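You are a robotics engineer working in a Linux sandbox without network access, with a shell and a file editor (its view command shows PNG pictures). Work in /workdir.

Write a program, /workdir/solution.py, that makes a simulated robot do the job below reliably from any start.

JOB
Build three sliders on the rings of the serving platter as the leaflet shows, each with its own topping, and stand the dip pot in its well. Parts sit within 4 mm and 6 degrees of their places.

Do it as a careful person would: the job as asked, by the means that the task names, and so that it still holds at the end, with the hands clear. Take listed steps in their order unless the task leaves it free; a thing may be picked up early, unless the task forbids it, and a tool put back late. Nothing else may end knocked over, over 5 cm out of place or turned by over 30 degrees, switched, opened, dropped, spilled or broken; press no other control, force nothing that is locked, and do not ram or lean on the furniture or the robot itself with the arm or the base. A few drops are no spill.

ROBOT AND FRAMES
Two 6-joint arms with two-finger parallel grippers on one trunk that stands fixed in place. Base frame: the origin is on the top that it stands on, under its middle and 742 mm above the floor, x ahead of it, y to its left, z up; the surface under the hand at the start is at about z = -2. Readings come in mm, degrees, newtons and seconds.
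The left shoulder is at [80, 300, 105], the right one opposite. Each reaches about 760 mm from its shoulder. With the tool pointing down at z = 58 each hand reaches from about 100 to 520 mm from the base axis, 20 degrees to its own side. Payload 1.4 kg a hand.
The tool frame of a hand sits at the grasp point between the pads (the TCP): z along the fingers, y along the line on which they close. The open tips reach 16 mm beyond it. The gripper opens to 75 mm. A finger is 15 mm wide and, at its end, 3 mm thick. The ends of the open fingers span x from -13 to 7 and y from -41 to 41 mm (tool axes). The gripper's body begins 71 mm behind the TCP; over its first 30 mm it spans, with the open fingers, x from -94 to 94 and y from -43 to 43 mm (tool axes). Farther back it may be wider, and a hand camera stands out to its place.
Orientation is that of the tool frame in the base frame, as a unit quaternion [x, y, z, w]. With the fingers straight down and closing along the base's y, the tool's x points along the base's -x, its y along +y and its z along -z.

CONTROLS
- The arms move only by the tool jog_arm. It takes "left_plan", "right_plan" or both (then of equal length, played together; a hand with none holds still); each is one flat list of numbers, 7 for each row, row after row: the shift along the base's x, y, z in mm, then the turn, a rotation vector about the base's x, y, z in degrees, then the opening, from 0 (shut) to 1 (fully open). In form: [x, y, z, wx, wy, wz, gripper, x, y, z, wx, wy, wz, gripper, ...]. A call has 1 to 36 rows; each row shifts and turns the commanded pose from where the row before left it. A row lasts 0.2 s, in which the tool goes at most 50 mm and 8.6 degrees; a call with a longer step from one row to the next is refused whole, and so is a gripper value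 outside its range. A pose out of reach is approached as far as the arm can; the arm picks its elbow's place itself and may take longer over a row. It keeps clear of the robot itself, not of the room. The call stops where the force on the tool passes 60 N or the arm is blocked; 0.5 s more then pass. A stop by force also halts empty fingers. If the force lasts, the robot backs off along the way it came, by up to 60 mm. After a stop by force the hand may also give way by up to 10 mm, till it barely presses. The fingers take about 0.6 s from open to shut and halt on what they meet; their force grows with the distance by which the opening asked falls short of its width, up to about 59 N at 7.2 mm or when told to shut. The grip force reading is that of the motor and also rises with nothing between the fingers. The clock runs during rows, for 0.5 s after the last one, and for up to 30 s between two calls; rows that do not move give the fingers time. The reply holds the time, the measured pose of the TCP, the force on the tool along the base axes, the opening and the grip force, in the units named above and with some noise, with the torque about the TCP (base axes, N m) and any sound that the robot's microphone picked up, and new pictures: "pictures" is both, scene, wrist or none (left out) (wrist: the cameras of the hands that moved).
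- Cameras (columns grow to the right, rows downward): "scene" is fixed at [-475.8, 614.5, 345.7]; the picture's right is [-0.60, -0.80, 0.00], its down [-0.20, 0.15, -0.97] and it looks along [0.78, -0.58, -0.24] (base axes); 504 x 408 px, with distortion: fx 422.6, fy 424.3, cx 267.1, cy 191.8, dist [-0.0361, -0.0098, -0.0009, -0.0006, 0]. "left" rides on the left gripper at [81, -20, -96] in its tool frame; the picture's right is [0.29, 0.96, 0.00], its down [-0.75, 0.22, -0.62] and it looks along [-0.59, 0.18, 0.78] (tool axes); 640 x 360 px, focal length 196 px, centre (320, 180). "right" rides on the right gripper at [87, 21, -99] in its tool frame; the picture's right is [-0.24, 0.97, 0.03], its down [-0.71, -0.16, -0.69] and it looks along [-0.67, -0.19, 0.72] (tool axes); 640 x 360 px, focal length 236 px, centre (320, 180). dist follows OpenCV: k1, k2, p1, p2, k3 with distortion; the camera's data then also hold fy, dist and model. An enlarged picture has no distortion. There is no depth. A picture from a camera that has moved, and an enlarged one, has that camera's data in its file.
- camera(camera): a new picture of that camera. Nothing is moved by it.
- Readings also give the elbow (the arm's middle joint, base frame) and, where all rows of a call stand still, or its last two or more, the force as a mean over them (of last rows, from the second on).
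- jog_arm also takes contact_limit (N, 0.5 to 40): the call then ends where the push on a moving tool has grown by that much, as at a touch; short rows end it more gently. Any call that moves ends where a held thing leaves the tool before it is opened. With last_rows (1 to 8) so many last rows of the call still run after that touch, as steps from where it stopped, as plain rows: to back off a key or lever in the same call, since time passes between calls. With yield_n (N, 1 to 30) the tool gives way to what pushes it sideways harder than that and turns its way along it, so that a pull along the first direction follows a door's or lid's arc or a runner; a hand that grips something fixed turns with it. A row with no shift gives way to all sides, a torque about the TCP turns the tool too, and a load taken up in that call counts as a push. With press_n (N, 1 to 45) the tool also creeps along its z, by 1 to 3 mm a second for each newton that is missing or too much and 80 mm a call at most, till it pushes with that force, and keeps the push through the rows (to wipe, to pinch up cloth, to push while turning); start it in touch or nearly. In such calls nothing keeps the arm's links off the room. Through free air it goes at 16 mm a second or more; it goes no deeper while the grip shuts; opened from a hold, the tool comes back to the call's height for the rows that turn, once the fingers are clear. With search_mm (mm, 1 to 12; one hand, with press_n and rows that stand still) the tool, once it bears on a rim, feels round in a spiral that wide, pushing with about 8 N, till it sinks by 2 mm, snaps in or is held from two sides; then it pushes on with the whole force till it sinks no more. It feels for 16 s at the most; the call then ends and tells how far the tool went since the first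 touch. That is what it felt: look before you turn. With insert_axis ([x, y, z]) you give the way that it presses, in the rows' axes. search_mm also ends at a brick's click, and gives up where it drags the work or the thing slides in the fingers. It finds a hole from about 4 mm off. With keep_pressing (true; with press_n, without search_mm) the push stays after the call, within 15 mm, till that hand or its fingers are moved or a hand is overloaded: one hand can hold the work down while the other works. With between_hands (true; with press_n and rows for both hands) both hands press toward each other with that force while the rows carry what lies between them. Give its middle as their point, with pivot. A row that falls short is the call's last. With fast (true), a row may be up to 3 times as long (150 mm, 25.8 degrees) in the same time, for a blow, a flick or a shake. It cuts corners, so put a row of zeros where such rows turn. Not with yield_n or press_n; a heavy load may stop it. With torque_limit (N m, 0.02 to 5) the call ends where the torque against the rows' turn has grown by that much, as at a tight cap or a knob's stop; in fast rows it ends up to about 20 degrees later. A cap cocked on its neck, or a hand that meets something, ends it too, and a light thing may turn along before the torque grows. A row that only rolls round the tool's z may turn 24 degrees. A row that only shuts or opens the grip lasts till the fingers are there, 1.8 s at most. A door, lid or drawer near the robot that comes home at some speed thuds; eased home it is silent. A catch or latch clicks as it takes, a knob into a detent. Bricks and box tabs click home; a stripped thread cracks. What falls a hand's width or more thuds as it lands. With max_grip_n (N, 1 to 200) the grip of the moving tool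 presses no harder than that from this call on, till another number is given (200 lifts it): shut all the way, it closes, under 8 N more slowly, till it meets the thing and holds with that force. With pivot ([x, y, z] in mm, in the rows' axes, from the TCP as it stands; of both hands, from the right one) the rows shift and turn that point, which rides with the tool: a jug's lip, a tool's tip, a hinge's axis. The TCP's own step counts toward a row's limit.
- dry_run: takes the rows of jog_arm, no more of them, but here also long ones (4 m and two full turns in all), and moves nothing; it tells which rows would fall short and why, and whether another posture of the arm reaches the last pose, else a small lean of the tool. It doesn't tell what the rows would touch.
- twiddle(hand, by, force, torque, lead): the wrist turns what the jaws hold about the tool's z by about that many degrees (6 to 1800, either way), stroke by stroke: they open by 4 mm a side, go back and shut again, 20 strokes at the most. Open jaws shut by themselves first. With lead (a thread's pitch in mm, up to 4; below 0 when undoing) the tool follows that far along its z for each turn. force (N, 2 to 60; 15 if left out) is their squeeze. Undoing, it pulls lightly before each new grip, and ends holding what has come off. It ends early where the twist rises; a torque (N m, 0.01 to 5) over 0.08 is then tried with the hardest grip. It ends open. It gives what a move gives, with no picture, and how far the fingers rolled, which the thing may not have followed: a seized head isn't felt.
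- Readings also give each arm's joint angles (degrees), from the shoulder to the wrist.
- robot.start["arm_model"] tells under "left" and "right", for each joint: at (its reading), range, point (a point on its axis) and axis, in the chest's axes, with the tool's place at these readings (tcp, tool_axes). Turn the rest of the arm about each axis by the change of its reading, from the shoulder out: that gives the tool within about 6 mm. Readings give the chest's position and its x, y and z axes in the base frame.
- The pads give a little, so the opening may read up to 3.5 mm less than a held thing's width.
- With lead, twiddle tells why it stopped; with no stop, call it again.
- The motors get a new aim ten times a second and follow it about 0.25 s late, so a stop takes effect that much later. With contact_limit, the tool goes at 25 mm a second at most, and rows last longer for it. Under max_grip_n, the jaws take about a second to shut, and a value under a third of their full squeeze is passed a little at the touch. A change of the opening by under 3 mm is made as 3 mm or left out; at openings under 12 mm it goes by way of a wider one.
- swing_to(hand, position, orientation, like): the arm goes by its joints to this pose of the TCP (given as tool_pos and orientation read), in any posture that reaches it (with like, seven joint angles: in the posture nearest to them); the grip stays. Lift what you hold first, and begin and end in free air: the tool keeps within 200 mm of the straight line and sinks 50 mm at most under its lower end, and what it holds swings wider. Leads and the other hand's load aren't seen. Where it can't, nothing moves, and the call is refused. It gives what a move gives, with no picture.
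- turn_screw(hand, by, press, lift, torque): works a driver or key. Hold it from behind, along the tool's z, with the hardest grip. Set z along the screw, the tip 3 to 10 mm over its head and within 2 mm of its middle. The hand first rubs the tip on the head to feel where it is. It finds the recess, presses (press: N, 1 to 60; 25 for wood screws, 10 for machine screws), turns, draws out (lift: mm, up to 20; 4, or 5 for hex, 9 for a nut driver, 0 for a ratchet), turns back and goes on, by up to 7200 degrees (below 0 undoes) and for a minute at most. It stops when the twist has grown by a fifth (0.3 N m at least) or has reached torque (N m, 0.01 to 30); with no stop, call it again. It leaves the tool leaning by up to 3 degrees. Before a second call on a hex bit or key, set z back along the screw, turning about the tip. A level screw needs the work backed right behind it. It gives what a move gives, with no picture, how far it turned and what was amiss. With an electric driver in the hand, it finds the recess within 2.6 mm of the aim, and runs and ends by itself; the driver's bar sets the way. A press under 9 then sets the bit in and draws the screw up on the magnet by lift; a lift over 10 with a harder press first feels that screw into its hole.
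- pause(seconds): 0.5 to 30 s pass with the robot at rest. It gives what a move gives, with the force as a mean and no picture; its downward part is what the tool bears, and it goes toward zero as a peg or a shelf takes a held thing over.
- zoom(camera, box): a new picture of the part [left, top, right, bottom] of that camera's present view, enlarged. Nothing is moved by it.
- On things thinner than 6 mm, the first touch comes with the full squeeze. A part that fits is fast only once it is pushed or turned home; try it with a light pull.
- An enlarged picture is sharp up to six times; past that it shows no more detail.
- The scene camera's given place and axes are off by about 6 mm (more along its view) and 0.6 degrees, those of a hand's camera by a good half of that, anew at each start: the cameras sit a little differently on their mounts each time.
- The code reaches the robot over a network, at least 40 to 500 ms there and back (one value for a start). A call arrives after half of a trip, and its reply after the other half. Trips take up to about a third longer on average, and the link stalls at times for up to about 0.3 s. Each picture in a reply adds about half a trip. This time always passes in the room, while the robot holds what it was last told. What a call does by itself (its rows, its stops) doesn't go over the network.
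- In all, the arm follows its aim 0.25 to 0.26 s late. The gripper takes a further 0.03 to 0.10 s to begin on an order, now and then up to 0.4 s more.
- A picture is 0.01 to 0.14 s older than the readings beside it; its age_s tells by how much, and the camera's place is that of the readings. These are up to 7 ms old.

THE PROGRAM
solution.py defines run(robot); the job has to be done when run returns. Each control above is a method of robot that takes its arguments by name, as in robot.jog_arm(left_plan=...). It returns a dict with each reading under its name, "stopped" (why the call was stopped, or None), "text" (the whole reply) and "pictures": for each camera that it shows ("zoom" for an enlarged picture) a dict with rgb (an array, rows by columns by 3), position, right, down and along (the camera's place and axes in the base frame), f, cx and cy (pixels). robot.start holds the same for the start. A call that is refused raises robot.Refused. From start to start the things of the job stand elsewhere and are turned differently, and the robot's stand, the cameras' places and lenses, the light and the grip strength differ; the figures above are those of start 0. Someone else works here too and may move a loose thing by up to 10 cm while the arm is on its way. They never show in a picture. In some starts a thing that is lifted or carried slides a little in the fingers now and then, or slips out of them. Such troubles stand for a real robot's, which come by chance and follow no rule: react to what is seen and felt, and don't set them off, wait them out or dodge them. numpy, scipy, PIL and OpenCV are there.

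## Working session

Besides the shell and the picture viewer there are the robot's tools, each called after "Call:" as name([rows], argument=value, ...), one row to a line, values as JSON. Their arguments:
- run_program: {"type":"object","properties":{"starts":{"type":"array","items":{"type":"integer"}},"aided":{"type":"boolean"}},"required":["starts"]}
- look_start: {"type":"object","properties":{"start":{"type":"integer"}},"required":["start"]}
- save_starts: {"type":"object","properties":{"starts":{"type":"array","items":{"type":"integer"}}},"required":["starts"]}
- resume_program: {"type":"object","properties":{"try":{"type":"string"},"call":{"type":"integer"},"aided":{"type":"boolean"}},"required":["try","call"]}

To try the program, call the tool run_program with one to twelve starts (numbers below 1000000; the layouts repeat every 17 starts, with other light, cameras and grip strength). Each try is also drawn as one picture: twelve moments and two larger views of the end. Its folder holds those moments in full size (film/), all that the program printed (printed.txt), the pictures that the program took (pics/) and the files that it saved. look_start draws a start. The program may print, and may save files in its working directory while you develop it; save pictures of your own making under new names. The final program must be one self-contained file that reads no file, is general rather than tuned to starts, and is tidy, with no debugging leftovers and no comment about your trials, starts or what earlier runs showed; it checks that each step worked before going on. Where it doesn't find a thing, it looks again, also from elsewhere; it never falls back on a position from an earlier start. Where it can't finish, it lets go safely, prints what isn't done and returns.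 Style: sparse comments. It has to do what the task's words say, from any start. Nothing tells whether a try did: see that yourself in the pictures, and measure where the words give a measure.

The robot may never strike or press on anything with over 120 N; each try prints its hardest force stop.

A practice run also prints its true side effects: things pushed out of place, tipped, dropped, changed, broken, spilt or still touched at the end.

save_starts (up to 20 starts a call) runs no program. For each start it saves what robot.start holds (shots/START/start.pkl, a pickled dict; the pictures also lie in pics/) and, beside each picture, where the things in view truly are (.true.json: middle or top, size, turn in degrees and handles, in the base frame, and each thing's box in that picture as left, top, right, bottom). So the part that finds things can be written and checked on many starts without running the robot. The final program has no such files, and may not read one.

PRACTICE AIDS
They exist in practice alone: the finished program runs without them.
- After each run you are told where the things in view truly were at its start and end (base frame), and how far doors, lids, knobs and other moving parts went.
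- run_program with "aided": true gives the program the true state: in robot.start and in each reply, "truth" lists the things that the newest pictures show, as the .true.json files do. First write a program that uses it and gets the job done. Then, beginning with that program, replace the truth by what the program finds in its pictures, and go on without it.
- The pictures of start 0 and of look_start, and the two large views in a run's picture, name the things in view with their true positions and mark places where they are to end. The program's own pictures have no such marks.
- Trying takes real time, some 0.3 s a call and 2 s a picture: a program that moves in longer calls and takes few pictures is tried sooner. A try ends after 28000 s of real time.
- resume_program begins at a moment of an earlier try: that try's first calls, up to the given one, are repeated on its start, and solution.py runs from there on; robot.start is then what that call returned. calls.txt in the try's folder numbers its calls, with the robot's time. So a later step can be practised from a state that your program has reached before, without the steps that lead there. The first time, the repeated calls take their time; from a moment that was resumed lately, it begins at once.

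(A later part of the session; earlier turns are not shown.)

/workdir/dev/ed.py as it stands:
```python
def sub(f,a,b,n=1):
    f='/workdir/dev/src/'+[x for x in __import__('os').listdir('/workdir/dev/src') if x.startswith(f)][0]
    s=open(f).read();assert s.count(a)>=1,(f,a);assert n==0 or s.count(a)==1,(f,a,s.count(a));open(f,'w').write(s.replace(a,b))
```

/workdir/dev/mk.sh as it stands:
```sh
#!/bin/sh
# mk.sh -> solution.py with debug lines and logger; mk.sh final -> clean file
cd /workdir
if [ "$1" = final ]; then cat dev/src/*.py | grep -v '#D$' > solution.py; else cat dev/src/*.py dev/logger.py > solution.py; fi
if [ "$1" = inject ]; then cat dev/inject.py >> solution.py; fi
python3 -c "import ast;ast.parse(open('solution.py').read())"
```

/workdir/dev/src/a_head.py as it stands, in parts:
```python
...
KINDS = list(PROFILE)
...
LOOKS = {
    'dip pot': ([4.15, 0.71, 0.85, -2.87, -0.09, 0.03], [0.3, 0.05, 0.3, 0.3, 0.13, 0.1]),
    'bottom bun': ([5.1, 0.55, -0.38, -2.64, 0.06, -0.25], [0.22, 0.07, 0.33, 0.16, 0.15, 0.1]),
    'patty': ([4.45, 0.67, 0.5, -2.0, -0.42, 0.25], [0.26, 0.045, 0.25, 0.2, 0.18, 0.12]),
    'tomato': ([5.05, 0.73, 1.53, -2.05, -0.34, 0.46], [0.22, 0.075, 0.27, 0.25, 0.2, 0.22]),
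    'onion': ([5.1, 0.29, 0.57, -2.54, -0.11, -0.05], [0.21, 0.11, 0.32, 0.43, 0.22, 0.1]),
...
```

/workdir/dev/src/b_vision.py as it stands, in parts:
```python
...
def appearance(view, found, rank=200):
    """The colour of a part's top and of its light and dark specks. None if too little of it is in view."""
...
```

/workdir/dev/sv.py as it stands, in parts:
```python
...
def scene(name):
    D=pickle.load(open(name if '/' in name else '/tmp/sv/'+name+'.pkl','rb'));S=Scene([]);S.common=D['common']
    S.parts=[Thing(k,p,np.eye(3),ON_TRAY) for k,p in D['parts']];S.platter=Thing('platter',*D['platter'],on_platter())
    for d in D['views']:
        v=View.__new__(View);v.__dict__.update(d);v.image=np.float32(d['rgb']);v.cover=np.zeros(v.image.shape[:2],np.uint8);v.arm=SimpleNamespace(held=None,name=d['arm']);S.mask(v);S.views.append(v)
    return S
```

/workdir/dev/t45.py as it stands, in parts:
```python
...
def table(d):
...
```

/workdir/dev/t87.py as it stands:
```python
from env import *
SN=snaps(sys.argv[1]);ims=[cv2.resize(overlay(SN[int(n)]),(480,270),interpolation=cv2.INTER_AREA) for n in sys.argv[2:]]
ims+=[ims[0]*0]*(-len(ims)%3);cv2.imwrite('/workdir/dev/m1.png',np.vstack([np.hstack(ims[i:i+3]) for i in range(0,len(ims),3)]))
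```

```bash
cd /workdir && export OMP_NUM_THREADS=1 OPENBLAS_NUM_THREADS=1 && python - <<'EOF'
import sys; sys.path.insert(0,'/workdir/dev')
from ed import sub
sub('d', "        self.common = self.USUAL.copy()\n", "        self.common, self.looks = self.USUAL.copy(), dict(LOOKS)\n")
sub('d', "        view.arm, view.width, view.slack, view.seen = arm, arm.width, np.zeros(6), {}\n",
         "        view.arm, view.width, view.looks, view.slack, view.seen = arm, arm.width, self.looks, np.zeros(6), {}\n")
sub('d', '''        for i, j in zip(*linear_sum_assignment(table, maximize=True)):
            if table[i, j] > max(0.6, 0.4 * table[i].max()):
''', '''        for i, j in zip(*linear_sum_assignment(np.log(table + 0.02), maximize=True)):
            if table[i, j] > max(0.6, 0.1 * table[i].max()):
''')
sub('d', '''    def find_trays(self):''', '''    def learn_looks(self):
        """Light and colours vary, so from now on a kind is told mostly by the parts that have been found."""
        samples = {kind: [LOOKS[kind][0]] for kind in KINDS}
        for view, part in product(self.views, self.parts):
            if part in view.seen and norm(part.p - view.p) < 300:
                features = appearance(view, SimpleNamespace(size=self.size, **vars(part)), view.rank[part])
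                samples[part.kind] += [] if features is None else [features]
        for kind in KINDS:
            mean, spread = np.array(LOOKS[kind])
            self.looks[kind] = 0.7 * np.median(samples[kind], 0) + 0.3 * mean, spread

    def find_trays(self):''')
sub('f', '''            if not missing:
                return scene.find_trays()
''', '''            if not missing:
                scene.learn_looks()
                return scene.find_trays()
''')
EOF
cd dev; python t93.py ../runs/051_start494 left | grep -E "stock|tray|tomato': [1-9]"; cd ..;  for s in 489 495 501; do echo == $s; grep -E 'PLAN|!!|found|slid|Stopped|placed|moved|wide|search' runs/051_start$s/out.txt | cut -c1-130 | head -70; done
```

```text
stock [] [-3.01  3.8   1.02] 1.0174635070390334
tray 3.45 [ 335.25 -344.99    7.99] [308.75 251.75   0.  ] 178.00000000000006
tray 3.21 [329.72 333.56   7.99] [312.  254.4   0. ] 179.0000000000001
tomato [342.9  334.68  -0.75] {'patty': 2.49, 'tomato': 4.94, 'onion': 0.16, 'top bun': 0.08}
tomato [344.52 412.86  -0.8 ] {'patty': 2.23, 'tomato': 4.58, 'onion': 0.25, 'top bun': 0.05}
tomato [341.42 256.11  -0.79] {'patty': 2.74, 'tomato': 3.43, 'onion': 0.09, 'top bun': 0.12}
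tomato [233.52 239.46  -0.88] {'tomato': 1.8}
== 489
   platter search [291.8 184.1  11.3] False
   platter search [278.5 181.1  11.4] True
PLAN dip pot [49. 45. -6.] right [ 358.3 -302.9   -2.7] tilt 10 turn 20 cost 0.7 None
   placed dip pot (array([-0.8, -0.5,  0. ]), array([0.2, 0.3]))
PLAN bottom bun [ 98. -32.   0.] left [325.8 454.6  -2.9] tilt 0 turn 0 cost 0.4 None
   slid
   placed bottom bun (array([-1.1,  0.4, -0. ]), array([0., 0.]))
PLAN bottom bun [-98. -32.   0.] left [336.7 357.4  -3.9] tilt 0 turn 20 cost 0.5 None
   placed bottom bun (array([0.9, 0.3, 0. ]), array([0.1, 0. ]))
PLAN bottom bun [  0. -32.   0.] right [ 259.3 -235.3   -3.9] tilt 28 turn 40 cost 4.8 None
   placed bottom bun (array([ 0.2,  5.1, -0. ]), array([0.2, 0.2]))
PLAN bottom bun [  0. -32.   0.] left [282.1 207.4  10.2] tilt 0 turn 0 cost 0.0 None
   placed bottom bun (array([-2.7, -1. , -0.1]), array([ 0.1, -0. ]))
PLAN bottom bun [  0. -32.   0.] left [285.8 212.9  10.1] tilt 0 turn 0 cost 0.0 None
   placed bottom bun (array([ 0.4,  0.2, -0.1]), array([ 0.1, -0. ]))
PLAN patty [ 97.4 -31.8  16. ] left [428.2 352.3  -3.7] tilt 10 turn 0 cost 0.9 None
   placed patty (array([-0.6,  1. , -0.1]), array([-0.2, -0. ]))
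PLAN patty [  0.2 -31.9  16. ] left [437.6 432.3  -3.3] tilt 10 turn -20 cost 0.7 None
   placed patty (array([-0.6,  0.9, -0.1]), array([0., 0.]))
PLAN patty [-97.5 -31.9  16. ] left [447.1 512.2  -3.3] tilt 10 turn 40 cost 1.3 None
   placed patty (array([-0.1,  0.4, -0.1]), array([-0., -0.]))
PLAN pineapple [ 97.7 -31.5  30. ] left [ 270.2 -145.1   -3.2] tilt 20 turn 0 cost 2.4 None
   !! doubt bottom bun [189.6 225.4  11. ]
   !! doubt patty [189.  224.9  26.8]
   placed pineapple (array([-1.6, -0.1, -0.1]), array([0.1, 0.1]))
PLAN bottom bun [ 98. -32.   0.] left [188.2 227.5  40.7] tilt 0 turn 30 cost 1.9 [-25.  45.   0.]
   placed bottom bun (array([-121.9,   75.9,   -0. ]), array([0., 0.]))
PLAN bottom bun [ 98. -32.   0.] left [189.  224.9  26.8] tilt 0 turn 30 cost 1.8 [116.  45.   0.]
   placed bottom bun (array([19.1, 76.2, -0. ]), array([-0.1,  0. ]))
PLAN bottom bun [ 98. -32.   0.] left [189.6 225.4  11. ] tilt 0 turn 30 cost 0.9 None
   placed bottom bun (array([-0.8,  0.1, -0.1]), array([0., 0.]))
PLAN patty [ 97.6 -31.9  16. ] left [156.3 155.   11. ] tilt 0 turn 30 cost 0.9 None
   !! doubt bottom bun [187.7 227.1  11. ]
PLAN bottom bun [ 98. -32.   0.] left [187.7 227.1  11. ] tilt 0 turn 30 cost 0.9 None
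   placed bottom bun (array([-0.8,  0.4, -0.1]), array([0.1, 0. ]))
PLAN patty [ 97.6 -31.8  16. ] left [156.2 155.1  11. ] tilt 0 turn 30 cost 0.9 None
   placed patty (array([-1.5,  1. , -0.1]), array([-0., -0.]))
PLAN pineapple [ 97.3 -31.5  30. ] left [295.4 133.5  11. ] tilt 0 turn 0 cost 0.4 None
   placed pineapple (array([-1.4,  0.5, -0.1]), array([-0. ,  0.1]))
PLAN tomato [-98.1 -31.8  30. ] left [341.5 534.8  -3. ] tilt 0 turn 30 cost 0.5 None
   placed tomato (array([-0. ,  0.3, -0.1]), array([-0.1,  0. ]))
PLAN onion [ -0.3 -31.5  30. ] right [ 247.9 -304.8   -3. ] tilt 28 turn -30 cost 4.4 None
   placed onion (array([-0.1, -0.6, -0.1]), array([-0., -0.]))
PLAN top bun [ 97.3 -31.7  41. ] left [508.5 348.3  -2.7] tilt 10 turn 0 cost 0.9 None
   placed top bun (array([ 0.5,  1. , -0.1]), array([-0.1, -0. ]))
PLAN top bun [ -0.  -32.3  40. ] right [ 379.2 -230.5   -2.7] tilt 20 turn 10 cost 8.3 [-65.  45.   0.]
   placed top bun (array([-64.7,  76.9, -39.6]), array([0.1, 0. ]))
PLAN top bun [ -0.  -32.3  40. ] left [334.7 126.4  11.1] tilt 0 turn 0 cost 0.1 None
   placed top bun (array([ 0.6, -0.1, -0.1]), array([-0.1,  0. ]))
PLAN top bun [-98.  -31.8  40. ] right [ 363.8 -150.5   -2.9] tilt 20 turn 30 cost 8.6 [-65.  45.   0.]
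   moved top bun [ 363.8 -150.5   -2.9] [ 307.2 -173.8   -3.7]
PLAN top bun [-98.  -31.8  40. ] left [ 307.2 -173.8   -3.7] tilt 28 turn 0 cost 4.0 None
   !! stopped in row 11 (left hand): the held thing left the tool; the commanded pose is now the measured one []
   !! lift first 22.121261510510166 57.139551368326956
   placed top bun None
   found top bun [372.4 -40.3  -6.8] [-0.   0.1  1. ]
PLAN top bun [-98.  -31.8  40. ] left [372.4 -40.3  -6.8] tilt 10 turn 0 cost 0.5 None
   placed top bun (array([-1.2,  0.2, -0. ]), array([-0.1,  0. ]))
== 495
   platter search [ 301.7 -191.9   13.7] False
   platter search [ 301.4 -191.7   13.9] True
PLAN dip pot [49. 45. -6.] right [ 360.8 -583.2    0.4] tilt 0 turn -10 cost 0.0 None
   placed dip pot (array([-0.7, -0.2,  0. ]), array([0.1, 0.4]))
PLAN bottom bun [ 98. -32.   0.] right [250.5  47.   -0.7] tilt 0 turn 0 cost 0.2 None
   placed bottom bun (array([0.7, 0. , 0. ]), array([ 0.1, -0. ]))
PLAN bottom bun [-98. -32.   0.] right [ 253.1 -492.2   -0.1] tilt 0 turn 0 cost 0.2 None
   placed bottom bun (array([ 0.4, -0.7,  0. ]), array([-0., -0.]))
PLAN bottom bun [  0. -32.   0.] left [283.5 201.   -0.5] tilt 20 turn -10 cost 2.0 None
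   !! stopped in row 14 (left hand): the held thing left the tool; the commanded pose is now the measured one []
   !! lift first 9.985835613033498 56.22892314341662
   placed bottom bun None
   found bottom bun [334.6  35.    8.2] [-0.3 -0.2  0.9]
PLAN bottom bun [  0. -32.   0.] right [334.6  35.    8.2] tilt 0 turn -10 cost 0.0 None
   placed bottom bun (array([ 0.2, -0.3,  0. ]), array([0.1, 0. ]))
PLAN patty [ 98.4 -32.   16. ] right [368.3  52.1  -0.5] tilt 10 turn 0 cost 0.8 None
   placed patty (array([-0.5,  0.9,  0. ]), array([-0.1, -0. ]))
PLAN patty [  0.1 -32.2  16. ] left [365.6 135.8  -0.3] tilt 20 turn 0 cost 2.0 None
   placed patty (array([ 0.7, -1.7,  0. ]), array([0. , 0.1]))
PLAN patty [-97.8 -32.3  16. ] left [363.6 219.2  -0.5] tilt 28 turn 0 cost 4.0 None
   !! stopped in row 12 (left hand): the held thing left the tool; the commanded pose is now the measured one []
   !! lift first 8.606649984415743 53.573042151933336
   placed patty None
   found patty [404.3  98.5  -3.5] [0. 0. 1.]
PLAN patty [-97.8 -32.3  16. ] left [404.3  98.5  -3.5] tilt 28 turn 0 cost 4.0 None
   placed patty (array([-0.3,  0.4,  0.1]), array([-0.2, -0. ]))
PLAN tomato [-98.2 -31.8  30. ] right [277.2 130.3  -0.6] tilt 20 turn 0 cost 2.0 None
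   placed tomato (array([-0.8,  1.2,  0.1]), array([-0.1,  0. ]))
PLAN onion [  0.3 -32.9  30. ] right [ 282.5 -581.    -0.7] tilt 0 turn 0 cost 0.0 None
   placed onion (array([ 0.1, -0.1,  0. ]), array([-0.1,  0.1]))
PLAN pineapple [ 97.7 -31.6  30. ] right [ 278.4 -414.4   -0.7] tilt 0 turn 0 cost 0.2 None
   placed pineapple (array([0.1, 0.1, 0. ]), array([0.1, 0.1]))
PLAN top bun [ 98. -32.  41.] right [ 362.8 -421.5   -0.6] tilt 0 turn 10 cost 0.2 None
   placed top bun (array([0.1, 0.8, 0. ]), array([-0.,  0.]))
PLAN top bun [  0.1 -32.   40. ] right [ 377.4 -519.9   -0.6] tilt 10 turn 0 cost 0.5 None
   placed top bun (array([-1. ,  0.2,  0. ]), array([-0. , -0.1]))
PLAN top bun [-98.4 -31.4  40. ] left [456.3  57.4  -0.5] tilt 28 turn 0 cost 4.0 None
   placed top bun (array([-0.4,  0.5,  0.1]), array([ 0., -0.]))
== 501
PLAN dip pot [49. 45. -6.] left [ 349.2 -146.8    4.5] tilt 28 turn 0 cost 4.0 None
PLAN dip pot [49. 45. -6.] left [ 348.8 -148.2    4.7] tilt 28 turn -40 cost 4.8 None
PLAN dip pot [49. 45. -6.] right [ 350.2 -148.8    4. ] tilt 10 turn 10 cost 6.5 [-112.   45.    0.]
   placed dip pot (array([-167.5,   -2.5,    6.2]), array([0.2, 0.4]))
PLAN dip pot [49. 45. -6.] left [195.  139.2  17.5] tilt 0 turn 30 cost 0.4 None
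   placed dip pot (array([ 1.7, -0.5,  0.1]), array([0.3, 0.2]))
PLAN bottom bun [ 98. -32.   0.] left [309.8 417.4   3.4] tilt 10 turn 0 cost 0.5 None
   placed bottom bun (array([-0.1,  0.3,  0.1]), array([ 0.2, -0. ]))
PLAN bottom bun [  0. -32.   0.] left [311.1 505.8   3.6] tilt 0 turn 0 cost 0.0 None
   placed bottom bun (array([ 0.7, -0.5,  0. ]), array([ 0.1, -0. ]))
PLAN bottom bun [-98. -32.   0.] right [ 247.1 -207.9    3.8] tilt 0 turn 0 cost 0.0 None
   placed bottom bun (array([-0.3,  0.7,  0. ]), array([0.1, 0.1]))
PLAN patty [-98.1 -31.7  16. ] left [396.  416.5   3.9] tilt 10 turn -20 cost 0.7 None
   placed patty (array([0.3, 0. , 0. ]), array([0.1, 0. ]))
PLAN patty [  0.3 -32.3  16. ] left [388.7 332.6   4. ] tilt 10 turn -10 cost 0.7 None
   placed patty (array([-0.1,  0.5,  0. ]), array([-0.,  0.]))
PLAN patty [ 98.  -31.9  16. ] left [403.3 499.6   4. ] tilt 10 turn 40 cost 1.3 None
   placed patty (array([ 0.2, -0.6,  0.1]), array([-0. , -0.1]))
PLAN pineapple [ 98.1 -32.3  30. ] left [ 243.9 -119.7    4.4] tilt 10 turn 0 cost 0.5 None
   placed pineapple (array([0.7, 0.7, 0.1]), array([-0.1,  0.1]))
PLAN onion [ -0.1 -31.8  30. ] right [ 229.1 -287.2    4.6] tilt 20 turn -30 cost 2.4 None
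   placed onion (array([-2.3, -0.8,  0.1]), array([0.1, 0. ]))
PLAN tomato [-97.8 -32.   30. ] left [273.7 347.    4.8] tilt 0 turn 0 cost 0.0 None
   placed tomato (array([ 0.5, -0.1,  0. ]), array([-0.1,  0.1]))
PLAN top bun [-97.8 -32.1  40. ] right [ 353.1 -219.3    4.4] tilt 0 turn 0 cost 0.2 None
   placed top bun (array([ 0.9, -0.2,  0. ]), array([-0. , -0.1]))
PLAN top bun [ -1.2 -32.4  40. ] left [480.  370.1   4.7] tilt 10 turn -10 cost 0.5 None
   placed top bun (array([-1.5,  0.5,  0.1]), array([-0. ,  0.1]))
PLAN top bun [ 98.3 -31.7  41. ] right [ 342.7 -305.8    4.9] tilt 20 turn -50 cost 12.5 [-65.  45.   0.]
   placed top bun (array([-165.3,   79.2,  -41.4]), array([-0. ,  0.1]))
PLAN top bun [ 98.3 -31.7  41. ] left [243.2 156.8  18.8] tilt 20 turn -30 cost 3.0 None
   placed top bun (array([1.3, 0.6, 0.2]), array([ 0., -0.]))
```

```bash
cd /workdir && sh dev/mk.sh && echo ok
```

```text
ok
```

Call:
run_program(starts=[494,503,504,505,507,508,509,510,511,512,513,514], aided=true)

```text
start 494: the program ran to its end; ended at 544 s after 464 calls; force stops 0; side effects: none; picture: runs/052_start494/film.png
truly, at the start (base frame, mm): serving platter middle [251.0, 17.0, 2.0], turned -44.0 degrees; bottom bun middle [255.0, 424.0, 5.0], turned 77.0 degrees; fried patty middle [345.0, 416.0, 4.0], turned -91.0 degrees; tomato slice middle [233.0, 242.0, 2.0], turned -155.0 degrees; sesame top bun middle [419.0, 279.0, 11.0], turned 18.0 degrees; bottom bun middle [253.0, 317.0, 5.0], turned 155.0 degrees; fried patty middle [344.0, 337.0, 4.0], turned -41.0 degrees; onion slice middle [254.0, -417.0, 2.0], turned -42.0 degrees; sesame top bun middle [337.0, -340.0, 11.0], turned 169.0 degrees; bottom bun middle [237.0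, -343.0, 5.0], turned -175.0 degrees; fried patty middle [342.0, 259.0, 4.0], turned 9.0 degrees; pineapple slice middle [260.0, -259.0, 2.0], turned 8.0 degrees; sesame top bun middle [338.0, -428.0, 11.0], turned -91.0 degrees; dip pot middle [372.0, -265.0, 15.0], turned 100.0 degrees; cream tray middle [341.0, -341.0, -2.0], turned -92.0 degrees; white tray middle [330.0, 338.0, -2.0], turned -91.0 degrees
truly, at the end (base frame, mm): serving platter middle [251.0, 17.0, 2.0], turned -44.0 degrees; bottom bun middle [157.0, 63.0, 19.0], turned -53.0 degrees; fried patty middle [227.0, -6.0, 34.0], turned 155.0 degrees; sesame top bun middle [227.0, -7.0, 66.0], turned -40.0 degrees; bottom bun middle [228.0, -6.0, 19.0], turned 78.0 degrees; fried patty middle [299.0, -77.0, 34.0], turned -109.0 degrees; onion slice middle [227.0, -7.0, 47.0], turned 52.0 degrees; sesame top bun middle [157.0, 63.0, 66.0], turned -116.0 degrees; bottom bun middle [299.0, -76.0, 19.0], turned -90.0 degrees; fried patty middle [156.0, 63.0, 34.0], turned -91.0 degrees; pineapple slice middle [298.0, -76.0, 47.0], turned 0.0 degrees; sesame top bun middle [299.0, -75.0, 67.0], turned -24.0 degrees; dip pot middle [319.0, 14.0, 23.0], turned 148.0 degrees; white tray middle [330.0, 337.0, -2.0], turned -91.0 degrees; cream tray middle [341.0, -341.0, -2.0], turned -92.0 degrees; napkin middle [328.0, 598.0, 18.0], its own corners [[366.0, 643.0, -7.0], [204.0, 618.0, 1.0], [357.0, 528.0, 29.0], [448.0, 551.0, -5.0]], 21% lying open
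The platter is complete.

start 503: the program ran to its end; ended at 587 s after 446 calls; force stops 0; side effects: none; picture: runs/052_start503/film.png
truly, at the start (base frame, mm): serving platter middle [286.0, -49.0, 2.0], turned -19.0 degrees; bottom bun middle [281.0, 330.0, 5.0], turned -122.0 degrees; fried patty middle [366.0, 334.0, 4.0], turned -92.0 degrees; tomato slice middle [237.0, -369.0, 2.0], turned 149.0 degrees; sesame top bun middle [432.0, 209.0, 11.0], turned 111.0 degrees; bottom bun middle [270.0, 258.0, 5.0], turned 98.0 degrees; fried patty middle [362.0, 252.0, 4.0], turned -42.0 degrees; onion slice middle [229.0, -455.0, 2.0], turned -42.0 degrees; sesame top bun middle [353.0, -370.0, 11.0], turned -89.0 degrees; bottom bun middle [261.0, 179.0, 5.0], turned -81.0 degrees; fried patty middle [359.0, 170.0, 4.0], turned 8.0 degrees; pineapple slice middle [236.0, -291.0, 2.0], turned 8.0 degrees; sesame top bun middle [333.0, -475.0, 11.0], turned 55.0 degrees; dip pot middle [339.0, -296.0, 16.0], turned -48.0 degrees; white tray middle [348.0, 252.0, -2.0], turned -92.0 degrees; cream tray middle [320.0, -377.0, -2.0], turned -92.0 degrees
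truly, at the end (base frame, mm): serving platter middle [286.0, -49.0, 2.0], turned -19.0 degrees; bottom bun middle [275.0, -81.0, 20.0], turned 150.0 degrees; sesame top bun middle [273.0, -81.0, 69.0], turned 54.0 degrees; fried patty middle [375.0, -116.0, 36.0], turned -87.0 degrees; sesame top bun middle [176.0, -47.0, 69.0], turned -9.0 degrees; bottom bun middle [373.0, -115.0, 20.0], turned -93.0 degrees; fried patty middle [274.0, -80.0, 36.0], turned -80.0 degrees; pineapple slice middle [375.0, -116.0, 50.0], turned 76.0 degrees; sesame top bun middle [375.0, -116.0, 70.0], turned 168.0 degrees; dip pot middle [352.0, -20.0, 24.0], turned -44.0 degrees; cream tray middle [320.0, -377.0, -2.0], turned -92.0 degrees; napkin middle [351.0, 513.0, 18.0], its own corners [[390.0, 557.0, -7.0], [228.0, 536.0, 1.0], [379.0, 442.0, 28.0], [471.0, 463.0, -5.0]], 21% lying open; white tray middle [348.0, 252.0, -2.0], turned -92.0 degrees
The platter is complete.

start 504: the program ran to its end; ended at 491 s after 420 calls; force stops 0; side effects: none; picture: runs/052_start504/film.png
truly, at the start (base frame, mm): serving platter middle [216.0, 120.0, 7.0], turned -170.0 degrees; bottom bun middle [250.0, 505.0, 10.0], turned -71.0 degrees; fried patty middle [332.0, 509.0, 9.0], turned -89.0 degrees; tomato slice middle [250.0, -224.0, 7.0], turned 125.0 degrees; sesame top bun middle [375.0, -132.0, 15.0], turned -150.0 degrees; bottom bun middle [257.0, 419.0, 10.0], turned -149.0 degrees; fried patty middle [333.0, 428.0, 9.0], turned -39.0 degrees; onion slice middle [282.0, -296.0, 7.0], turned -34.0 degrees; sesame top bun middle [389.0, -201.0, 15.0], turned 6.0 degrees; bottom bun middle [231.0, 357.0, 10.0], turned -92.0 degrees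; fried patty middle [334.0, 346.0, 9.0], turned 11.0 degrees; pineapple slice middle [265.0, -134.0, 7.0], turned 16.0 degrees; sesame top bun middle [371.0, -295.0, 15.0], turned -40.0 degrees; dip pot middle [448.0, 367.0, 19.0], turned -150.0 degrees; cream tray middle [361.0, -206.0, 4.0], turned -84.0 degrees; white tray middle [319.0, 427.0, 4.0], turned -89.0 degrees
truly, at the end (base frame, mm): serving platter middle [216.0, 120.0, 7.0], turned -170.0 degrees; bottom bun middle [211.0, 149.0, 23.0], turned -176.0 degrees; fried patty middle [301.0, 166.0, 36.0], turned -176.0 degrees; tomato slice middle [302.0, 168.0, 48.0], turned -169.0 degrees; sesame top bun middle [120.0, 133.0, 66.0], turned -117.0 degrees; bottom bun middle [121.0, 133.0, 23.0], turned 132.0 degrees; fried patty middle [212.0, 149.0, 37.0], turned -108.0 degrees; onion slice middle [210.0, 148.0, 48.0], turned 46.0 degrees; sesame top bun middle [210.0, 148.0, 66.0], turned 60.0 degrees; bottom bun middle [302.0, 166.0, 23.0], turned -160.0 degrees; pineapple slice middle [121.0, 134.0, 48.0], turned 69.0 degrees; sesame top bun middle [301.0, 166.0, 65.0], turned 62.0 degrees; dip pot middle [178.0, 72.0, 26.0], turned 143.0 degrees; white tray middle [319.0, 427.0, 4.0], turned -89.0 degrees; cream tray middle [361.0, -206.0, 4.0], turned -84.0 degrees; napkin middle [309.0, 694.0, 24.0], its own corners [[343.0, 742.0, -1.0], [184.0, 704.0, 7.0], [344.0, 626.0, 34.0], [432.0, 656.0, 1.0]], 21% lying open
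The platter is complete.

start 505: the program ran to its end; ended at 549 s after 425 calls; force stops 0; side effects: none; picture: runs/052_start505/film.png
truly, at the start (base frame, mm): serving platter middle [219.0, 63.0, -1.0], turned -179.0 degrees; bottom bun middle [182.0, 366.0, 2.0], turned 171.0 degrees; fried patty middle [295.0, 389.0, 1.0], turned -83.0 degrees; tomato slice middle [266.0, -328.0, -1.0], turned 49.0 degrees; sesame top bun middle [369.0, -219.0, 8.0], turned -72.0 degrees; bottom bun middle [218.0, 307.0, 2.0], turned 128.0 degrees; fried patty middle [306.0, 311.0, 1.0], turned -33.0 degrees; onion slice middle [262.0, -392.0, -1.0], turned -40.0 degrees; sesame top bun middle [366.0, -377.0, 8.0], turned 14.0 degrees; bottom bun middle [190.0, 217.0, 2.0], turned -114.0 degrees; fried patty middle [316.0, 232.0, 1.0], turned 17.0 degrees; pineapple slice middle [261.0, -233.0, -1.0], turned 10.0 degrees; sesame top bun middle [395.0, 280.0, 8.0], turned -72.0 degrees; dip pot middle [375.0, -311.0, 12.0], turned -174.0 degrees; cream tray middle [347.0, -312.0, -4.0], turned -90.0 degrees; white tray middle [292.0, 309.0, -4.0], turned -83.0 degrees
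truly, at the end (base frame, mm): serving platter middle [219.0, 63.0, -1.0], turned -179.0 degrees; bottom bun middle [315.0, 96.0, 16.0], turned 66.0 degrees; fried patty middle [315.0, 96.0, 31.0], turned 179.0 degrees; tomato slice middle [315.0, 98.0, 43.0], turned 155.0 degrees; sesame top bun middle [316.0, 98.0, 62.0], turned -90.0 degrees; bottom bun middle [119.0, 93.0, 16.0], turned 52.0 degrees; fried patty middle [120.0, 92.0, 31.0], turned -87.0 degrees; onion slice middle [217.0, 92.0, 43.0], turned 63.0 degrees; sesame top bun middle [121.0, 92.0, 63.0], turned 119.0 degrees; bottom bun middle [218.0, 95.0, 16.0], turned 155.0 degrees; fried patty middle [218.0, 94.0, 31.0], turned 11.0 degrees; pineapple slice middle [121.0, 91.0, 43.0], turned 53.0 degrees; sesame top bun middle [218.0, 94.0, 62.0], turned -120.0 degrees; dip pot middle [170.0, 17.0, 20.0], turned -141.0 degrees; white tray middle [292.0, 309.0, -4.0], turned -83.0 degrees; cream tray middle [347.0, -312.0, -4.0], turned -90.0 degrees
The platter is complete.

start 507: the program ran to its end; ended at 460 s after 440 calls; force stops 0; side effects: none; picture: runs/052_start507/film.png
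truly, at the start (base frame, mm): serving platter middle [344.0, 14.0, 3.0], turned -171.0 degrees; bottom bun middle [297.0, 397.0, 5.0], turned 73.0 degrees; fried patty middle [406.0, 374.0, 4.0], turned -97.0 degrees; tomato slice middle [283.0, -370.0, 2.0], turned 17.0 degrees; sesame top bun middle [388.0, -308.0, 12.0], turned 75.0 degrees; bottom bun middle [300.0, 312.0, 5.0], turned 49.0 degrees; fried patty middle [397.0, 295.0, 4.0], turned -47.0 degrees; onion slice middle [263.0, -457.0, 2.0], turned -46.0 degrees; sesame top bun middle [385.0, -391.0, 12.0], turned -54.0 degrees; bottom bun middle [286.0, 236.0, 5.0], turned -118.0 degrees; fried patty middle [387.0, 215.0, 4.0], turned 3.0 degrees; pineapple slice middle [279.0, -298.0, 3.0], turned 4.0 degrees; sesame top bun middle [379.0, -469.0, 12.0], turned 109.0 degrees; dip pot middle [471.0, 210.0, 16.0], turned 148.0 degrees; white tray middle [382.0, 297.0, -1.0], turned -97.0 degrees; cream tray middle [356.0, -386.0, -1.0], turned -96.0 degrees
truly, at the end (base frame, mm): serving platter middle [344.0, 14.0, 3.0], turned -171.0 degrees; bottom bun middle [339.0, 46.0, 20.0], turned -28.0 degrees; fried patty middle [439.0, 63.0, 36.0], turned -161.0 degrees; tomato slice middle [439.0, 63.0, 48.0], turned 99.0 degrees; sesame top bun middle [339.0, 48.0, 68.0], turned 179.0 degrees; bottom bun middle [439.0, 63.0, 20.0], turned 13.0 degrees; onion slice middle [339.0, 47.0, 49.0], turned 47.0 degrees; sesame top bun middle [237.0, 30.0, 69.0], turned 45.0 degrees; fried patty middle [339.0, 47.0, 36.0], turned 16.0 degrees; sesame top bun middle [440.0, 62.0, 68.0], turned -149.0 degrees; dip pot middle [301.0, -41.0, 25.0], turned 106.0 degrees; cream tray middle [356.0, -386.0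, -1.0], turned -96.0 degrees; white tray middle [382.0, 297.0, -1.0], turned -97.0 degrees; napkin middle [404.0, 548.0, 19.0], its own corners [[445.0, 591.0, -6.0], [282.0, 576.0, 1.0], [429.0, 477.0, 29.0], [521.0, 494.0, -4.0]], 21% lying open
The platter is complete.

start 508: the program ran to its end; ended at 496 s after 465 calls; force stops 0; side effects: none; picture: runs/052_start508/film.png
truly, at the start (base frame, mm): serving platter middle [285.0, 145.0, 4.0], turned -168.0 degrees; bottom bun middle [240.0, 404.0, 7.0], turned 93.0 degrees; fried patty middle [323.0, 500.0, 6.0], turned -83.0 degrees; tomato slice middle [224.0, 471.0, 4.0], turned -102.0 degrees; sesame top bun middle [418.0, -119.0, 13.0], turned -75.0 degrees; bottom bun middle [304.0, -212.0, 7.0], turned 43.0 degrees; fried patty middle [333.0, 417.0, 6.0], turned -33.0 degrees; onion slice middle [318.0, -304.0, 4.0], turned -33.0 degrees; sesame top bun middle [420.0, -215.0, 13.0], turned -168.0 degrees; bottom bun middle [253.0, 324.0, 7.0], turned 45.0 degrees; fried patty middle [344.0, 334.0, 6.0], turned 17.0 degrees; pineapple slice middle [297.0, -138.0, 4.0], turned 17.0 degrees; sesame top bun middle [422.0, -302.0, 13.0], turned 153.0 degrees; dip pot middle [450.0, 372.0, 17.0], turned 162.0 degrees; cream tray middle [397.0, -210.0, 1.0], turned -83.0 degrees; white tray middle [318.0, 415.0, 1.0], turned -83.0 degrees
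truly, at the end (base frame, mm): serving platter middle [285.0, 145.0, 4.0], turned -168.0 degrees; bottom bun middle [183.0, 155.0, 21.0], turned -14.0 degrees; fried patty middle [376.0, 195.0, 36.0], turned -148.0 degrees; tomato slice middle [375.0, 194.0, 48.0], turned -165.0 degrees; sesame top bun middle [278.0, 175.0, 67.0], turned -67.0 degrees; bottom bun middle [278.0, 175.0, 21.0], turned 80.0 degrees; fried patty middle [182.0, 156.0, 36.0], turned -104.0 degrees; onion slice middle [278.0, 175.0, 48.0], turned 35.0 degrees; sesame top bun middle [180.0, 157.0, 68.0], turned -95.0 degrees; bottom bun middle [377.0, 194.0, 21.0], turned 42.0 degrees; fried patty middle [278.0, 175.0, 36.0], turned -18.0 degrees; pineapple slice middle [181.0, 156.0, 49.0], turned 38.0 degrees; sesame top bun middle [376.0, 195.0, 67.0], turned -77.0 degrees; dip pot middle [246.0, 89.0, 25.0], turned 107.0 degrees; white tray middle [318.0, 415.0, 1.0], turned -83.0 degrees; cream tray middle [397.0, -210.0, 1.0], turned -83.0 degrees
The platter is complete.

start 509: the program ran to its end; ended at 594 s after 467 calls; force stops 0; side effects: none; picture: runs/052_start509/film.png
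truly, at the start (base frame, mm): serving platter middle [307.0, 63.0, 3.0], turned 9.0 degrees; bottom bun middle [185.0, 473.0, 5.0], turned -85.0 degrees; fried patty middle [304.0, 469.0, 4.0], turned -85.0 degrees; tomato slice middle [251.0, -232.0, 2.0], turned -63.0 degrees; sesame top bun middle [345.0, -149.0, 11.0], turned -88.0 degrees; bottom bun middle [193.0, 391.0, 5.0], turned 131.0 degrees; fried patty middle [311.0, 391.0, 4.0], turned -35.0 degrees; onion slice middle [255.0, -310.0, 2.0], turned -37.0 degrees; sesame top bun middle [396.0, 359.0, 11.0], turned 31.0 degrees; bottom bun middle [228.0, 315.0, 5.0], turned -125.0 degrees; fried patty middle [317.0, 313.0, 4.0], turned 15.0 degrees; pineapple slice middle [247.0, -154.0, 3.0], turned 13.0 degrees; sesame top bun middle [373.0, -296.0, 11.0], turned 31.0 degrees; dip pot middle [327.0, -216.0, 15.0], turned 17.0 degrees; cream tray middle [335.0, -228.0, -1.0], turned -87.0 degrees; white tray middle [297.0, 390.0, -1.0], turned -85.0 degrees
truly, at the end (base frame, mm): serving platter middle [307.0, 63.0, 3.0], turned 9.0 degrees; bottom bun middle [215.0, 16.0, 20.0], turned 134.0 degrees; fried patty middle [312.0, 32.0, 35.0], turned 160.0 degrees; sesame top bun middle [410.0, 48.0, 67.0], turned -91.0 degrees; bottom bun middle [312.0, 31.0, 20.0], turned 16.0 degrees; fried patty middle [215.0, 16.0, 35.0], turned -109.0 degrees; onion slice middle [312.0, 33.0, 47.0], turned 51.0 degrees; sesame top bun middle [313.0, 32.0, 66.0], turned -28.0 degrees; bottom bun middle [408.0, 49.0, 20.0], turned 132.0 degrees; fried patty middle [410.0, 48.0, 35.0], turned -86.0 degrees; pineapple slice middle [410.0, 47.0, 47.0], turned 45.0 degrees; sesame top bun middle [214.0, 16.0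, 66.0], turned 97.0 degrees; dip pot middle [348.0, 115.0, 24.0], turned 45.0 degrees; white tray middle [297.0, 390.0, -1.0], turned -85.0 degrees; cream tray middle [335.0, -228.0, -1.0], turned -87.0 degrees; napkin middle [291.0, 661.0, 19.0], its own corners [[326.0, 709.0, -6.0], [167.0, 671.0, 2.0], [327.0, 593.0, 29.0], [415.0, 624.0, -4.0]], 21% lying open
The platter is complete.

start 510: the program ran to its end; ended at 539 s after 408 calls; force stops 0; side effects: none; picture: runs/052_start510/film.png
truly, at the start (base frame, mm): serving platter middle [270.0, 80.0, 6.0], turned -17.0 degrees; bottom bun middle [213.0, 454.0, 9.0], turned -145.0 degrees; fried patty middle [320.0, 460.0, 8.0], turned -84.0 degrees; tomato slice middle [270.0, -280.0, 6.0], turned 22.0 degrees; sesame top bun middle [423.0, 320.0, 14.0], turned 149.0 degrees; bottom bun middle [204.0, 366.0, 9.0], turned 16.0 degrees; fried patty middle [328.0, 382.0, 8.0], turned -34.0 degrees; onion slice middle [308.0, -369.0, 6.0], turned -29.0 degrees; sesame top bun middle [375.0, -274.0, 14.0], turned -150.0 degrees; bottom bun middle [253.0, 291.0, 9.0], turned 72.0 degrees; fried patty middle [336.0, 304.0, 8.0], turned 16.0 degrees; pineapple slice middle [278.0, -215.0, 6.0], turned 21.0 degrees; sesame top bun middle [390.0, -349.0, 14.0], turned -59.0 degrees; dip pot middle [386.0, -179.0, 18.0], turned -52.0 degrees; cream tray middle [376.0, -276.0, 3.0], turned -79.0 degrees; white tray middle [314.0, 381.0, 3.0], turned -84.0 degrees
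truly, at the end (base frame, mm): serving platter middle [270.0, 80.0, 6.0], turned -17.0 degrees; bottom bun middle [350.0, 26.0, 22.0], turned 106.0 degrees; fried patty middle [261.0, 53.0, 36.0], turned 174.0 degrees; sesame top bun middle [174.0, 79.0, 64.0], turned 83.0 degrees; bottom bun middle [262.0, 52.0, 22.0], turned -90.0 degrees; fried patty middle [350.0, 27.0, 36.0], turned -95.0 degrees; onion slice middle [261.0, 52.0, 47.0], turned 58.0 degrees; sesame top bun middle [262.0, 53.0, 65.0], turned -134.0 degrees; bottom bun middle [175.0, 76.0, 22.0], turned 52.0 degrees; fried patty middle [175.0, 77.0, 36.0], turned -59.0 degrees; pineapple slice middle [350.0, 26.0, 47.0], turned 8.0 degrees; sesame top bun middle [348.0, 25.0, 65.0], turned -2.0 degrees; dip pot middle [325.0, 108.0, 26.0], turned -16.0 degrees; white tray middle [314.0, 381.0, 3.0], turned -84.0 degrees; cream tray middle [376.0, -276.0, 3.0], turned -79.0 degrees; napkin middle [279.0, 643.0, 23.0], its own corners [[311.0, 692.0, -2.0], [154.0, 647.0, 6.0], [318.0, 577.0, 34.0], [405.0, 612.0, 0.0]], 21% lying open
The platter is complete.

start 511: the program ran to its end; ended at 614 s after 454 calls; force stops 0; side effects: none; picture: runs/052_start511/film.png
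truly, at the start (base frame, mm): serving platter middle [251.0, 17.0, 2.0], turned -44.0 degrees; bottom bun middle [255.0, 424.0, 5.0], turned 77.0 degrees; fried patty middle [345.0, 416.0, 4.0], turned -91.0 degrees; tomato slice middle [233.0, 242.0, 2.0], turned -155.0 degrees; sesame top bun middle [419.0, 279.0, 11.0], turned 18.0 degrees; bottom bun middle [253.0, 317.0, 5.0], turned 155.0 degrees; fried patty middle [344.0, 337.0, 4.0], turned -41.0 degrees; onion slice middle [254.0, -417.0, 2.0], turned -42.0 degrees; sesame top bun middle [337.0, -340.0, 11.0], turned 169.0 degrees; bottom bun middle [237.0, -343.0, 5.0], turned -175.0 degrees; fried patty middle [342.0, 259.0, 4.0], turned 9.0 degrees; pineapple slice middle [260.0, -259.0, 2.0], turned 8.0 degrees; sesame top bun middle [338.0, -428.0, 11.0], turned -91.0 degrees; dip pot middle [372.0, -265.0, 15.0], turned 100.0 degrees; cream tray middle [341.0, -341.0, -2.0], turned -92.0 degrees; white tray middle [330.0, 338.0, -2.0], turned -91.0 degrees
truly, at the end (base frame, mm): serving platter middle [251.0, 17.0, 2.0], turned -44.0 degrees; bottom bun middle [157.0, 62.0, 19.0], turned -53.0 degrees; fried patty middle [229.0, -5.0, 34.0], turned 155.0 degrees; sesame top bun middle [228.0, -5.0, 66.0], turned -84.0 degrees; bottom bun middle [229.0, -6.0, 19.0], turned 90.0 degrees; fried patty middle [300.0, -77.0, 34.0], turned -106.0 degrees; sesame top bun middle [156.0, 62.0, 66.0], turned -107.0 degrees; bottom bun middle [300.0, -76.0, 19.0], turned -97.0 degrees; fried patty middle [157.0, 62.0, 34.0], turned -91.0 degrees; pineapple slice middle [299.0, -76.0, 47.0], turned -9.0 degrees; sesame top bun middle [300.0, -76.0, 67.0], turned 28.0 degrees; dip pot middle [318.0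, 14.0, 23.0], turned 145.0 degrees; white tray middle [330.0, 337.0, -2.0], turned -91.0 degrees; cream tray middle [341.0, -341.0, -2.0], turned -92.0 degrees; napkin middle [328.0, 598.0, 18.0], its own corners [[366.0, 643.0, -7.0], [204.0, 618.0, 1.0], [357.0, 528.0, 29.0], [448.0, 551.0, -5.0]], 21% lying open
The platter is complete.

start 512: the program ran to its end; ended at 582 s after 472 calls; force stops 0; side effects: none; picture: runs/052_start512/film.png
truly, at the start (base frame, mm): serving platter middle [297.0, -193.0, 3.0], turned -155.0 degrees; bottom bun middle [278.0, 200.0, 6.0], turned 159.0 degrees; fried patty middle [358.0, 218.0, 5.0], turned -88.0 degrees; tomato slice middle [272.0, 129.0, 3.0], turned 36.0 degrees; sesame top bun middle [357.0, -422.0, 11.0], turned 26.0 degrees; bottom bun middle [249.0, -494.0, 6.0], turned 180.0 degrees; fried patty middle [361.0, 134.0, 5.0], turned -38.0 degrees; onion slice middle [278.0, -582.0, 3.0], turned -38.0 degrees; sesame top bun middle [372.0, -520.0, 11.0], turned 52.0 degrees; bottom bun middle [245.0, 46.0, 6.0], turned -113.0 degrees; fried patty middle [363.0, 51.0, 5.0], turned 12.0 degrees; pineapple slice middle [273.0, -415.0, 3.0], turned 12.0 degrees; sesame top bun middle [450.0, 56.0, 11.0], turned 112.0 degrees; dip pot middle [357.0, -586.0, 15.0], turned 94.0 degrees; napkin middle [335.0, 400.0, 19.0], its own corners [[370.0, 447.0, -6.0], [211.0, 411.0, 2.0], [369.0, 332.0, 30.0], [459.0, 361.0, -4.0]], 21% lying open; cream tray middle [365.0, -496.0, 0.0], turned -88.0 degrees
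truly, at the end (base frame, mm): serving platter middle [297.0, -193.0, 3.0], turned -155.0 degrees; bottom bun middle [283.0, -164.0, 19.0], turned 132.0 degrees; fried patty middle [369.0, -124.0, 34.0], turned -127.0 degrees; tomato slice middle [368.0, -124.0, 45.0], turned 3.0 degrees; sesame top bun middle [197.0, -205.0, 65.0], turned 52.0 degrees; bottom bun middle [370.0, -124.0, 19.0], turned -126.0 degrees; fried patty middle [283.0, -164.0, 34.0], turned -73.0 degrees; onion slice middle [281.0, -165.0, 45.0], turned 43.0 degrees; sesame top bun middle [282.0, -166.0, 64.0], turned 118.0 degrees; bottom bun middle [198.0, -206.0, 19.0], turned -161.0 degrees; fried patty middle [197.0, -206.0, 34.0], turned -24.0 degrees; pineapple slice middle [196.0, -206.0, 46.0], turned 52.0 degrees; sesame top bun middle [369.0, -125.0, 64.0], turned 90.0 degrees; dip pot middle [272.0, -253.0, 23.0], turned 160.0 degrees; napkin middle [335.0, 400.0, 19.0], its own corners [[370.0, 447.0, -6.0], [211.0, 411.0, 2.0], [369.0, 332.0, 30.0], [459.0, 361.0, -4.0]], 21% lying open; cream tray middle [365.0, -496.0, 0.0], turned -88.0 degrees
The platter is complete.

start 513: the program ran to its end; ended at 99 s after 64 calls; force stops 0; side effects: none; picture: runs/052_start513/film.png
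truly, at the start (base frame, mm): serving platter middle [344.0, -207.0, 9.0], turned 95.0 degrees; bottom bun middle [262.0, -552.0, 12.0], turned 62.0 degrees; fried patty middle [375.0, 190.0, 11.0], turned -90.0 degrees; tomato slice middle [279.0, 175.0, 8.0], turned -55.0 degrees; sesame top bun middle [349.0, -613.0, 18.0], turned -92.0 degrees; fried patty middle [376.0, 108.0, 11.0], turned -40.0 degrees; onion slice middle [263.0, -622.0, 8.0], turned -38.0 degrees; sesame top bun middle [371.0, -542.0, 18.0], turned 102.0 degrees; bottom bun middle [300.0, 19.0, 12.0], turned -160.0 degrees; fried patty middle [376.0, 26.0, 11.0], turned 10.0 degrees; pineapple slice middle [258.0, -459.0, 9.0], turned 12.0 degrees; sesame top bun middle [463.0, 64.0, 18.0], turned 68.0 degrees; dip pot middle [373.0, -454.0, 22.0], turned 25.0 degrees; napkin middle [351.0, 369.0, 25.0], its own corners [[388.0, 415.0, 0.0], [227.0, 385.0, 8.0], [383.0, 299.0, 35.0], [473.0, 325.0, 2.0]], 21% lying open; cream tray middle [348.0, -538.0, 5.0], turned -88.0 degrees; white tray middle [361.0, 108.0, 5.0], turned -90.0 degrees
truly, at the end (base frame, mm): serving platter middle [344.0, -207.0, 9.0], turned 95.0 degrees; bottom bun middle [262.0, -552.0, 12.0], turned 62.0 degrees; fried patty middle [375.0, 190.0, 11.0], turned -90.0 degrees; tomato slice middle [279.0, 175.0, 8.0], turned -55.0 degrees; sesame top bun middle [349.0, -613.0, 18.0], turned -92.0 degrees; bottom bun middle [265.0, 96.0, 12.0], turned 63.0 degrees; fried patty middle [376.0, 108.0, 11.0], turned -40.0 degrees; onion slice middle [263.0, -622.0, 8.0], turned -38.0 degrees; sesame top bun middle [371.0, -542.0, 18.0], turned 102.0 degrees; bottom bun middle [300.0, 19.0, 12.0], turned -160.0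 degrees; fried patty middle [376.0, 26.0, 11.0], turned 10.0 degrees; pineapple slice middle [258.0, -459.0, 9.0], turned 12.0 degrees; sesame top bun middle [463.0, 64.0, 18.0], turned 68.0 degrees; dip pot middle [373.0, -454.0, 22.0], turned 25.0 degrees; napkin middle [351.0, 369.0, 25.0], its own corners [[388.0, 415.0, 0.0], [227.0, 385.0, 8.0], [383.0, 299.0, 35.0], [473.0, 325.0, 2.0]], 21% lying open; cream tray middle [348.0, -538.0, 5.0], turned -88.0 degrees
Stopped: the platter is not found again. Not in place: dip pot, bottom bun, bottom bun, bottom bun, patty, patty, patty,

start 514: the program ran to its end; ended at 475 s after 450 calls; force stops 0; side effects: none; picture: runs/052_start514/film.png
truly, at the start (base frame, mm): serving platter middle [303.0, 52.0, 8.0], turned 85.0 degrees; bottom bun middle [316.0, 468.0, 11.0], turned -94.0 degrees; fried patty middle [398.0, 478.0, 10.0], turned -90.0 degrees; tomato slice middle [283.0, 313.0, 8.0], turned -115.0 degrees; sesame top bun middle [386.0, -179.0, 17.0], turned -92.0 degrees; bottom bun middle [295.0, 385.0, 11.0], turned -111.0 degrees; fried patty middle [398.0, 398.0, 10.0], turned -40.0 degrees; onion slice middle [290.0, -327.0, 8.0], turned -42.0 degrees; sesame top bun middle [377.0, -252.0, 17.0], turned -86.0 degrees; bottom bun middle [285.0, -253.0, 11.0], turned 175.0 degrees; fried patty middle [398.0, 318.0, 10.0], turned 10.0 degrees; sesame top bun middle [364.0, -332.0, 17.0], turned 117.0 degrees; dip pot middle [480.0, 321.0, 21.0], turned 145.0 degrees; cream tray middle [378.0, -250.0, 5.0], turned -92.0 degrees; white tray middle [383.0, 398.0, 5.0], turned -90.0 degrees; slider platter leaflet middle [643.0, 83.0, 132.0], turned -90.0 degrees
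truly, at the end (base frame, mm): serving platter middle [303.0, 52.0, 8.0], turned 85.0 degrees; bottom bun middle [343.0, 145.0, 25.0], turned -163.0 degrees; fried patty middle [342.0, 145.0, 40.0], turned 164.0 degrees; tomato slice middle [327.0, -48.0, 51.0], turned 153.0 degrees; sesame top bun middle [342.0, 146.0, 71.0], turned -84.0 degrees; bottom bun middle [333.0, 50.0, 25.0], turned -172.0 degrees; fried patty middle [326.0, -48.0, 39.0], turned -98.0 degrees; onion slice middle [333.0, 48.0, 51.0], turned 16.0 degrees; sesame top bun middle [326.0, -48.0, 70.0], turned -52.0 degrees; bottom bun middle [326.0, -46.0, 25.0], turned -152.0 degrees; fried patty middle [334.0, 49.0, 40.0], turned -35.0 degrees; pineapple slice middle [341.0, 145.0, 52.0], turned 43.0 degrees; sesame top bun middle [334.0, 48.0, 70.0], turned -145.0 degrees; dip pot middle [263.0, 105.0, 29.0], turned 100.0 degrees; white tray middle [383.0, 398.0, 5.0], turned -90.0 degrees; cream tray middle [378.0, -250.0, 5.0], turned -92.0 degrees
The platter is complete.
```

```bash
cd /workdir && export OMP_NUM_THREADS=1 OPENBLAS_NUM_THREADS=1 && python dev/t68.py runs/052_* | tail -14; grep -v travel runs/052_start513/out.txt | cut -c1-160 | head -40; python dev/t87.py runs/052_start513 16 17 18 19 20 21
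```

```text
bot 33 [-0.14 -0.03 16.04 58.05 58.05 16.04] [0.29 0.17 0.24 0.27 0.27 0.24]
fri 33 [-0.2  15.92 29.89 55.95 54.5  14.03] [0.36 0.34 0.33 0.31 0.25 0.22]
tom 11 [-0.35 29.72 39.91 51.86 50.66  9.93] [0.38 0.31 0.34 0.35 0.27 0.24]
ses 33 [-0.24 40.31 68.17 58.05 58.05 27.79] [0.39 0.58 0.68 0.27 0.27 0.22]
oni 11 [-0.08 29.98 40.11 49.95 48.66  9.93] [0.32 0.31 0.46 0.36 0.32 0.24]
pin 11 [-0.21 29.98 41.02 54.95 53.5  10.93] [0.38 0.31 0.45 0.32 0.23 0.24]
dip 11 [-0.13 -5.91 29.98 51.86 50.66 36.  ] [0.33 0.33 0.31 0.35 0.27 0.38]
['052/494 2.1pin', '052/503 1.9ses', '052/504 2.9tom', '052/505 3.1oni', '052/507 1.3ses', '052/508 3.7bot', '052/509 3.0bot', '052/510 2.6fri', '052/511 2.4oni', '052/512 2.9oni', '052/514 1.8pin']
      tip residual [-0.  0.  0. -0.] [0.89, 0.91]
   tips left [ 8.5 -3.  -5.6] 0.89
      tip residual [ 0.1  0.5 -0.1 -0.5] [0.91, 0.89]
   tips right [ 1.3  0.3 -1.4] 0.89
platter evidence [ 758.  797.  907. 1031. 1450.]
stock [] [1.6 3.8 1. ] 1.0208936599474634
tray 3.26 [ 358.4 -533.    12.6] [321.8 262.4   0. ] 1.999999999999765
tray 3.39 [366.5 108.3  12.6] [321.8 262.4   0. ] 0.9999999999999002
   look 15 [] absent [] [0. 0. 0.] 1.0209
platter evidence []
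   platter search [ 352.9 -205.6   20. ] False
   look 16 ['pat', 'bot', 'pat', 'bot', 'top', 'pat', 'pla'] absent [] [0.1 0.  0. ] 1.0214
   platter search [ 352.7 -205.4   20. ] True
   look 17 ['tom', 'pat', 'bot', 'pat', 'bot', 'top', 'pat'] absent [] [ 0.3 -0.1 -0. ] 1.0217
platter evidence [232.]
   platter search [ 352.7 -205.1   20. ] False
   look 18 ['tom', 'pat', 'bot', 'pat', 'bot', 'top', 'pat'] absent [] [-0.2 -0.1 -0.2] 1.0219
platter evidence []
   platter search [ 352.7 -205.1   20. ] False
   look 19 ['tom', 'pat', 'bot', 'pat', 'bot', 'pat'] absent [] [-0.2  0.  -0. ] 1.0219
platter evidence []
   platter search [ 352.7 -205.1   20. ] False
   look 20 ['tom', 'pat', 'bot', 'pat', 'bot', 'top', 'pat'] absent [] [ 0.1 -0.2  0. ] 1.0218
platter evidence []
   platter search [ 352.7 -205.1   20. ] False
   look 21 ['pat', 'pat', 'bot', 'top', 'pat'] absent [] [ 0.3  0.4 -0. ] 1.0213
platter evidence []
   platter search [ 352.7 -205.1   20. ] False
   look 22 ['tom', 'bot', 'bot'] absent [] [ 0.  -0.   0.1] 1.0214
platter evidence []
   platter search [ 352.7 -205.1   20. ] False
   look 23 ['tom', 'pat'] absent [] [-0.1 -0.2  0.1] 1.0215
platter evidence []
   platter search [ 352.7 -205.1   20. ] False
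   look 24 ['tom', 'bot', 'pat', 'bot'] absent [] [ 0.1 -0.1  0. ] 1.0214
platter evidence []
   platter search [ 352.7 -205.1   20. ] False
   look 25 ['tom', 'pat', 'bot', 'pat', 'bot', 'pat'] absent [] [0.1 0.2 0. ] 1.0213
platter evidence []
   platter search [ 352.7 -205.1   20. ] False
```

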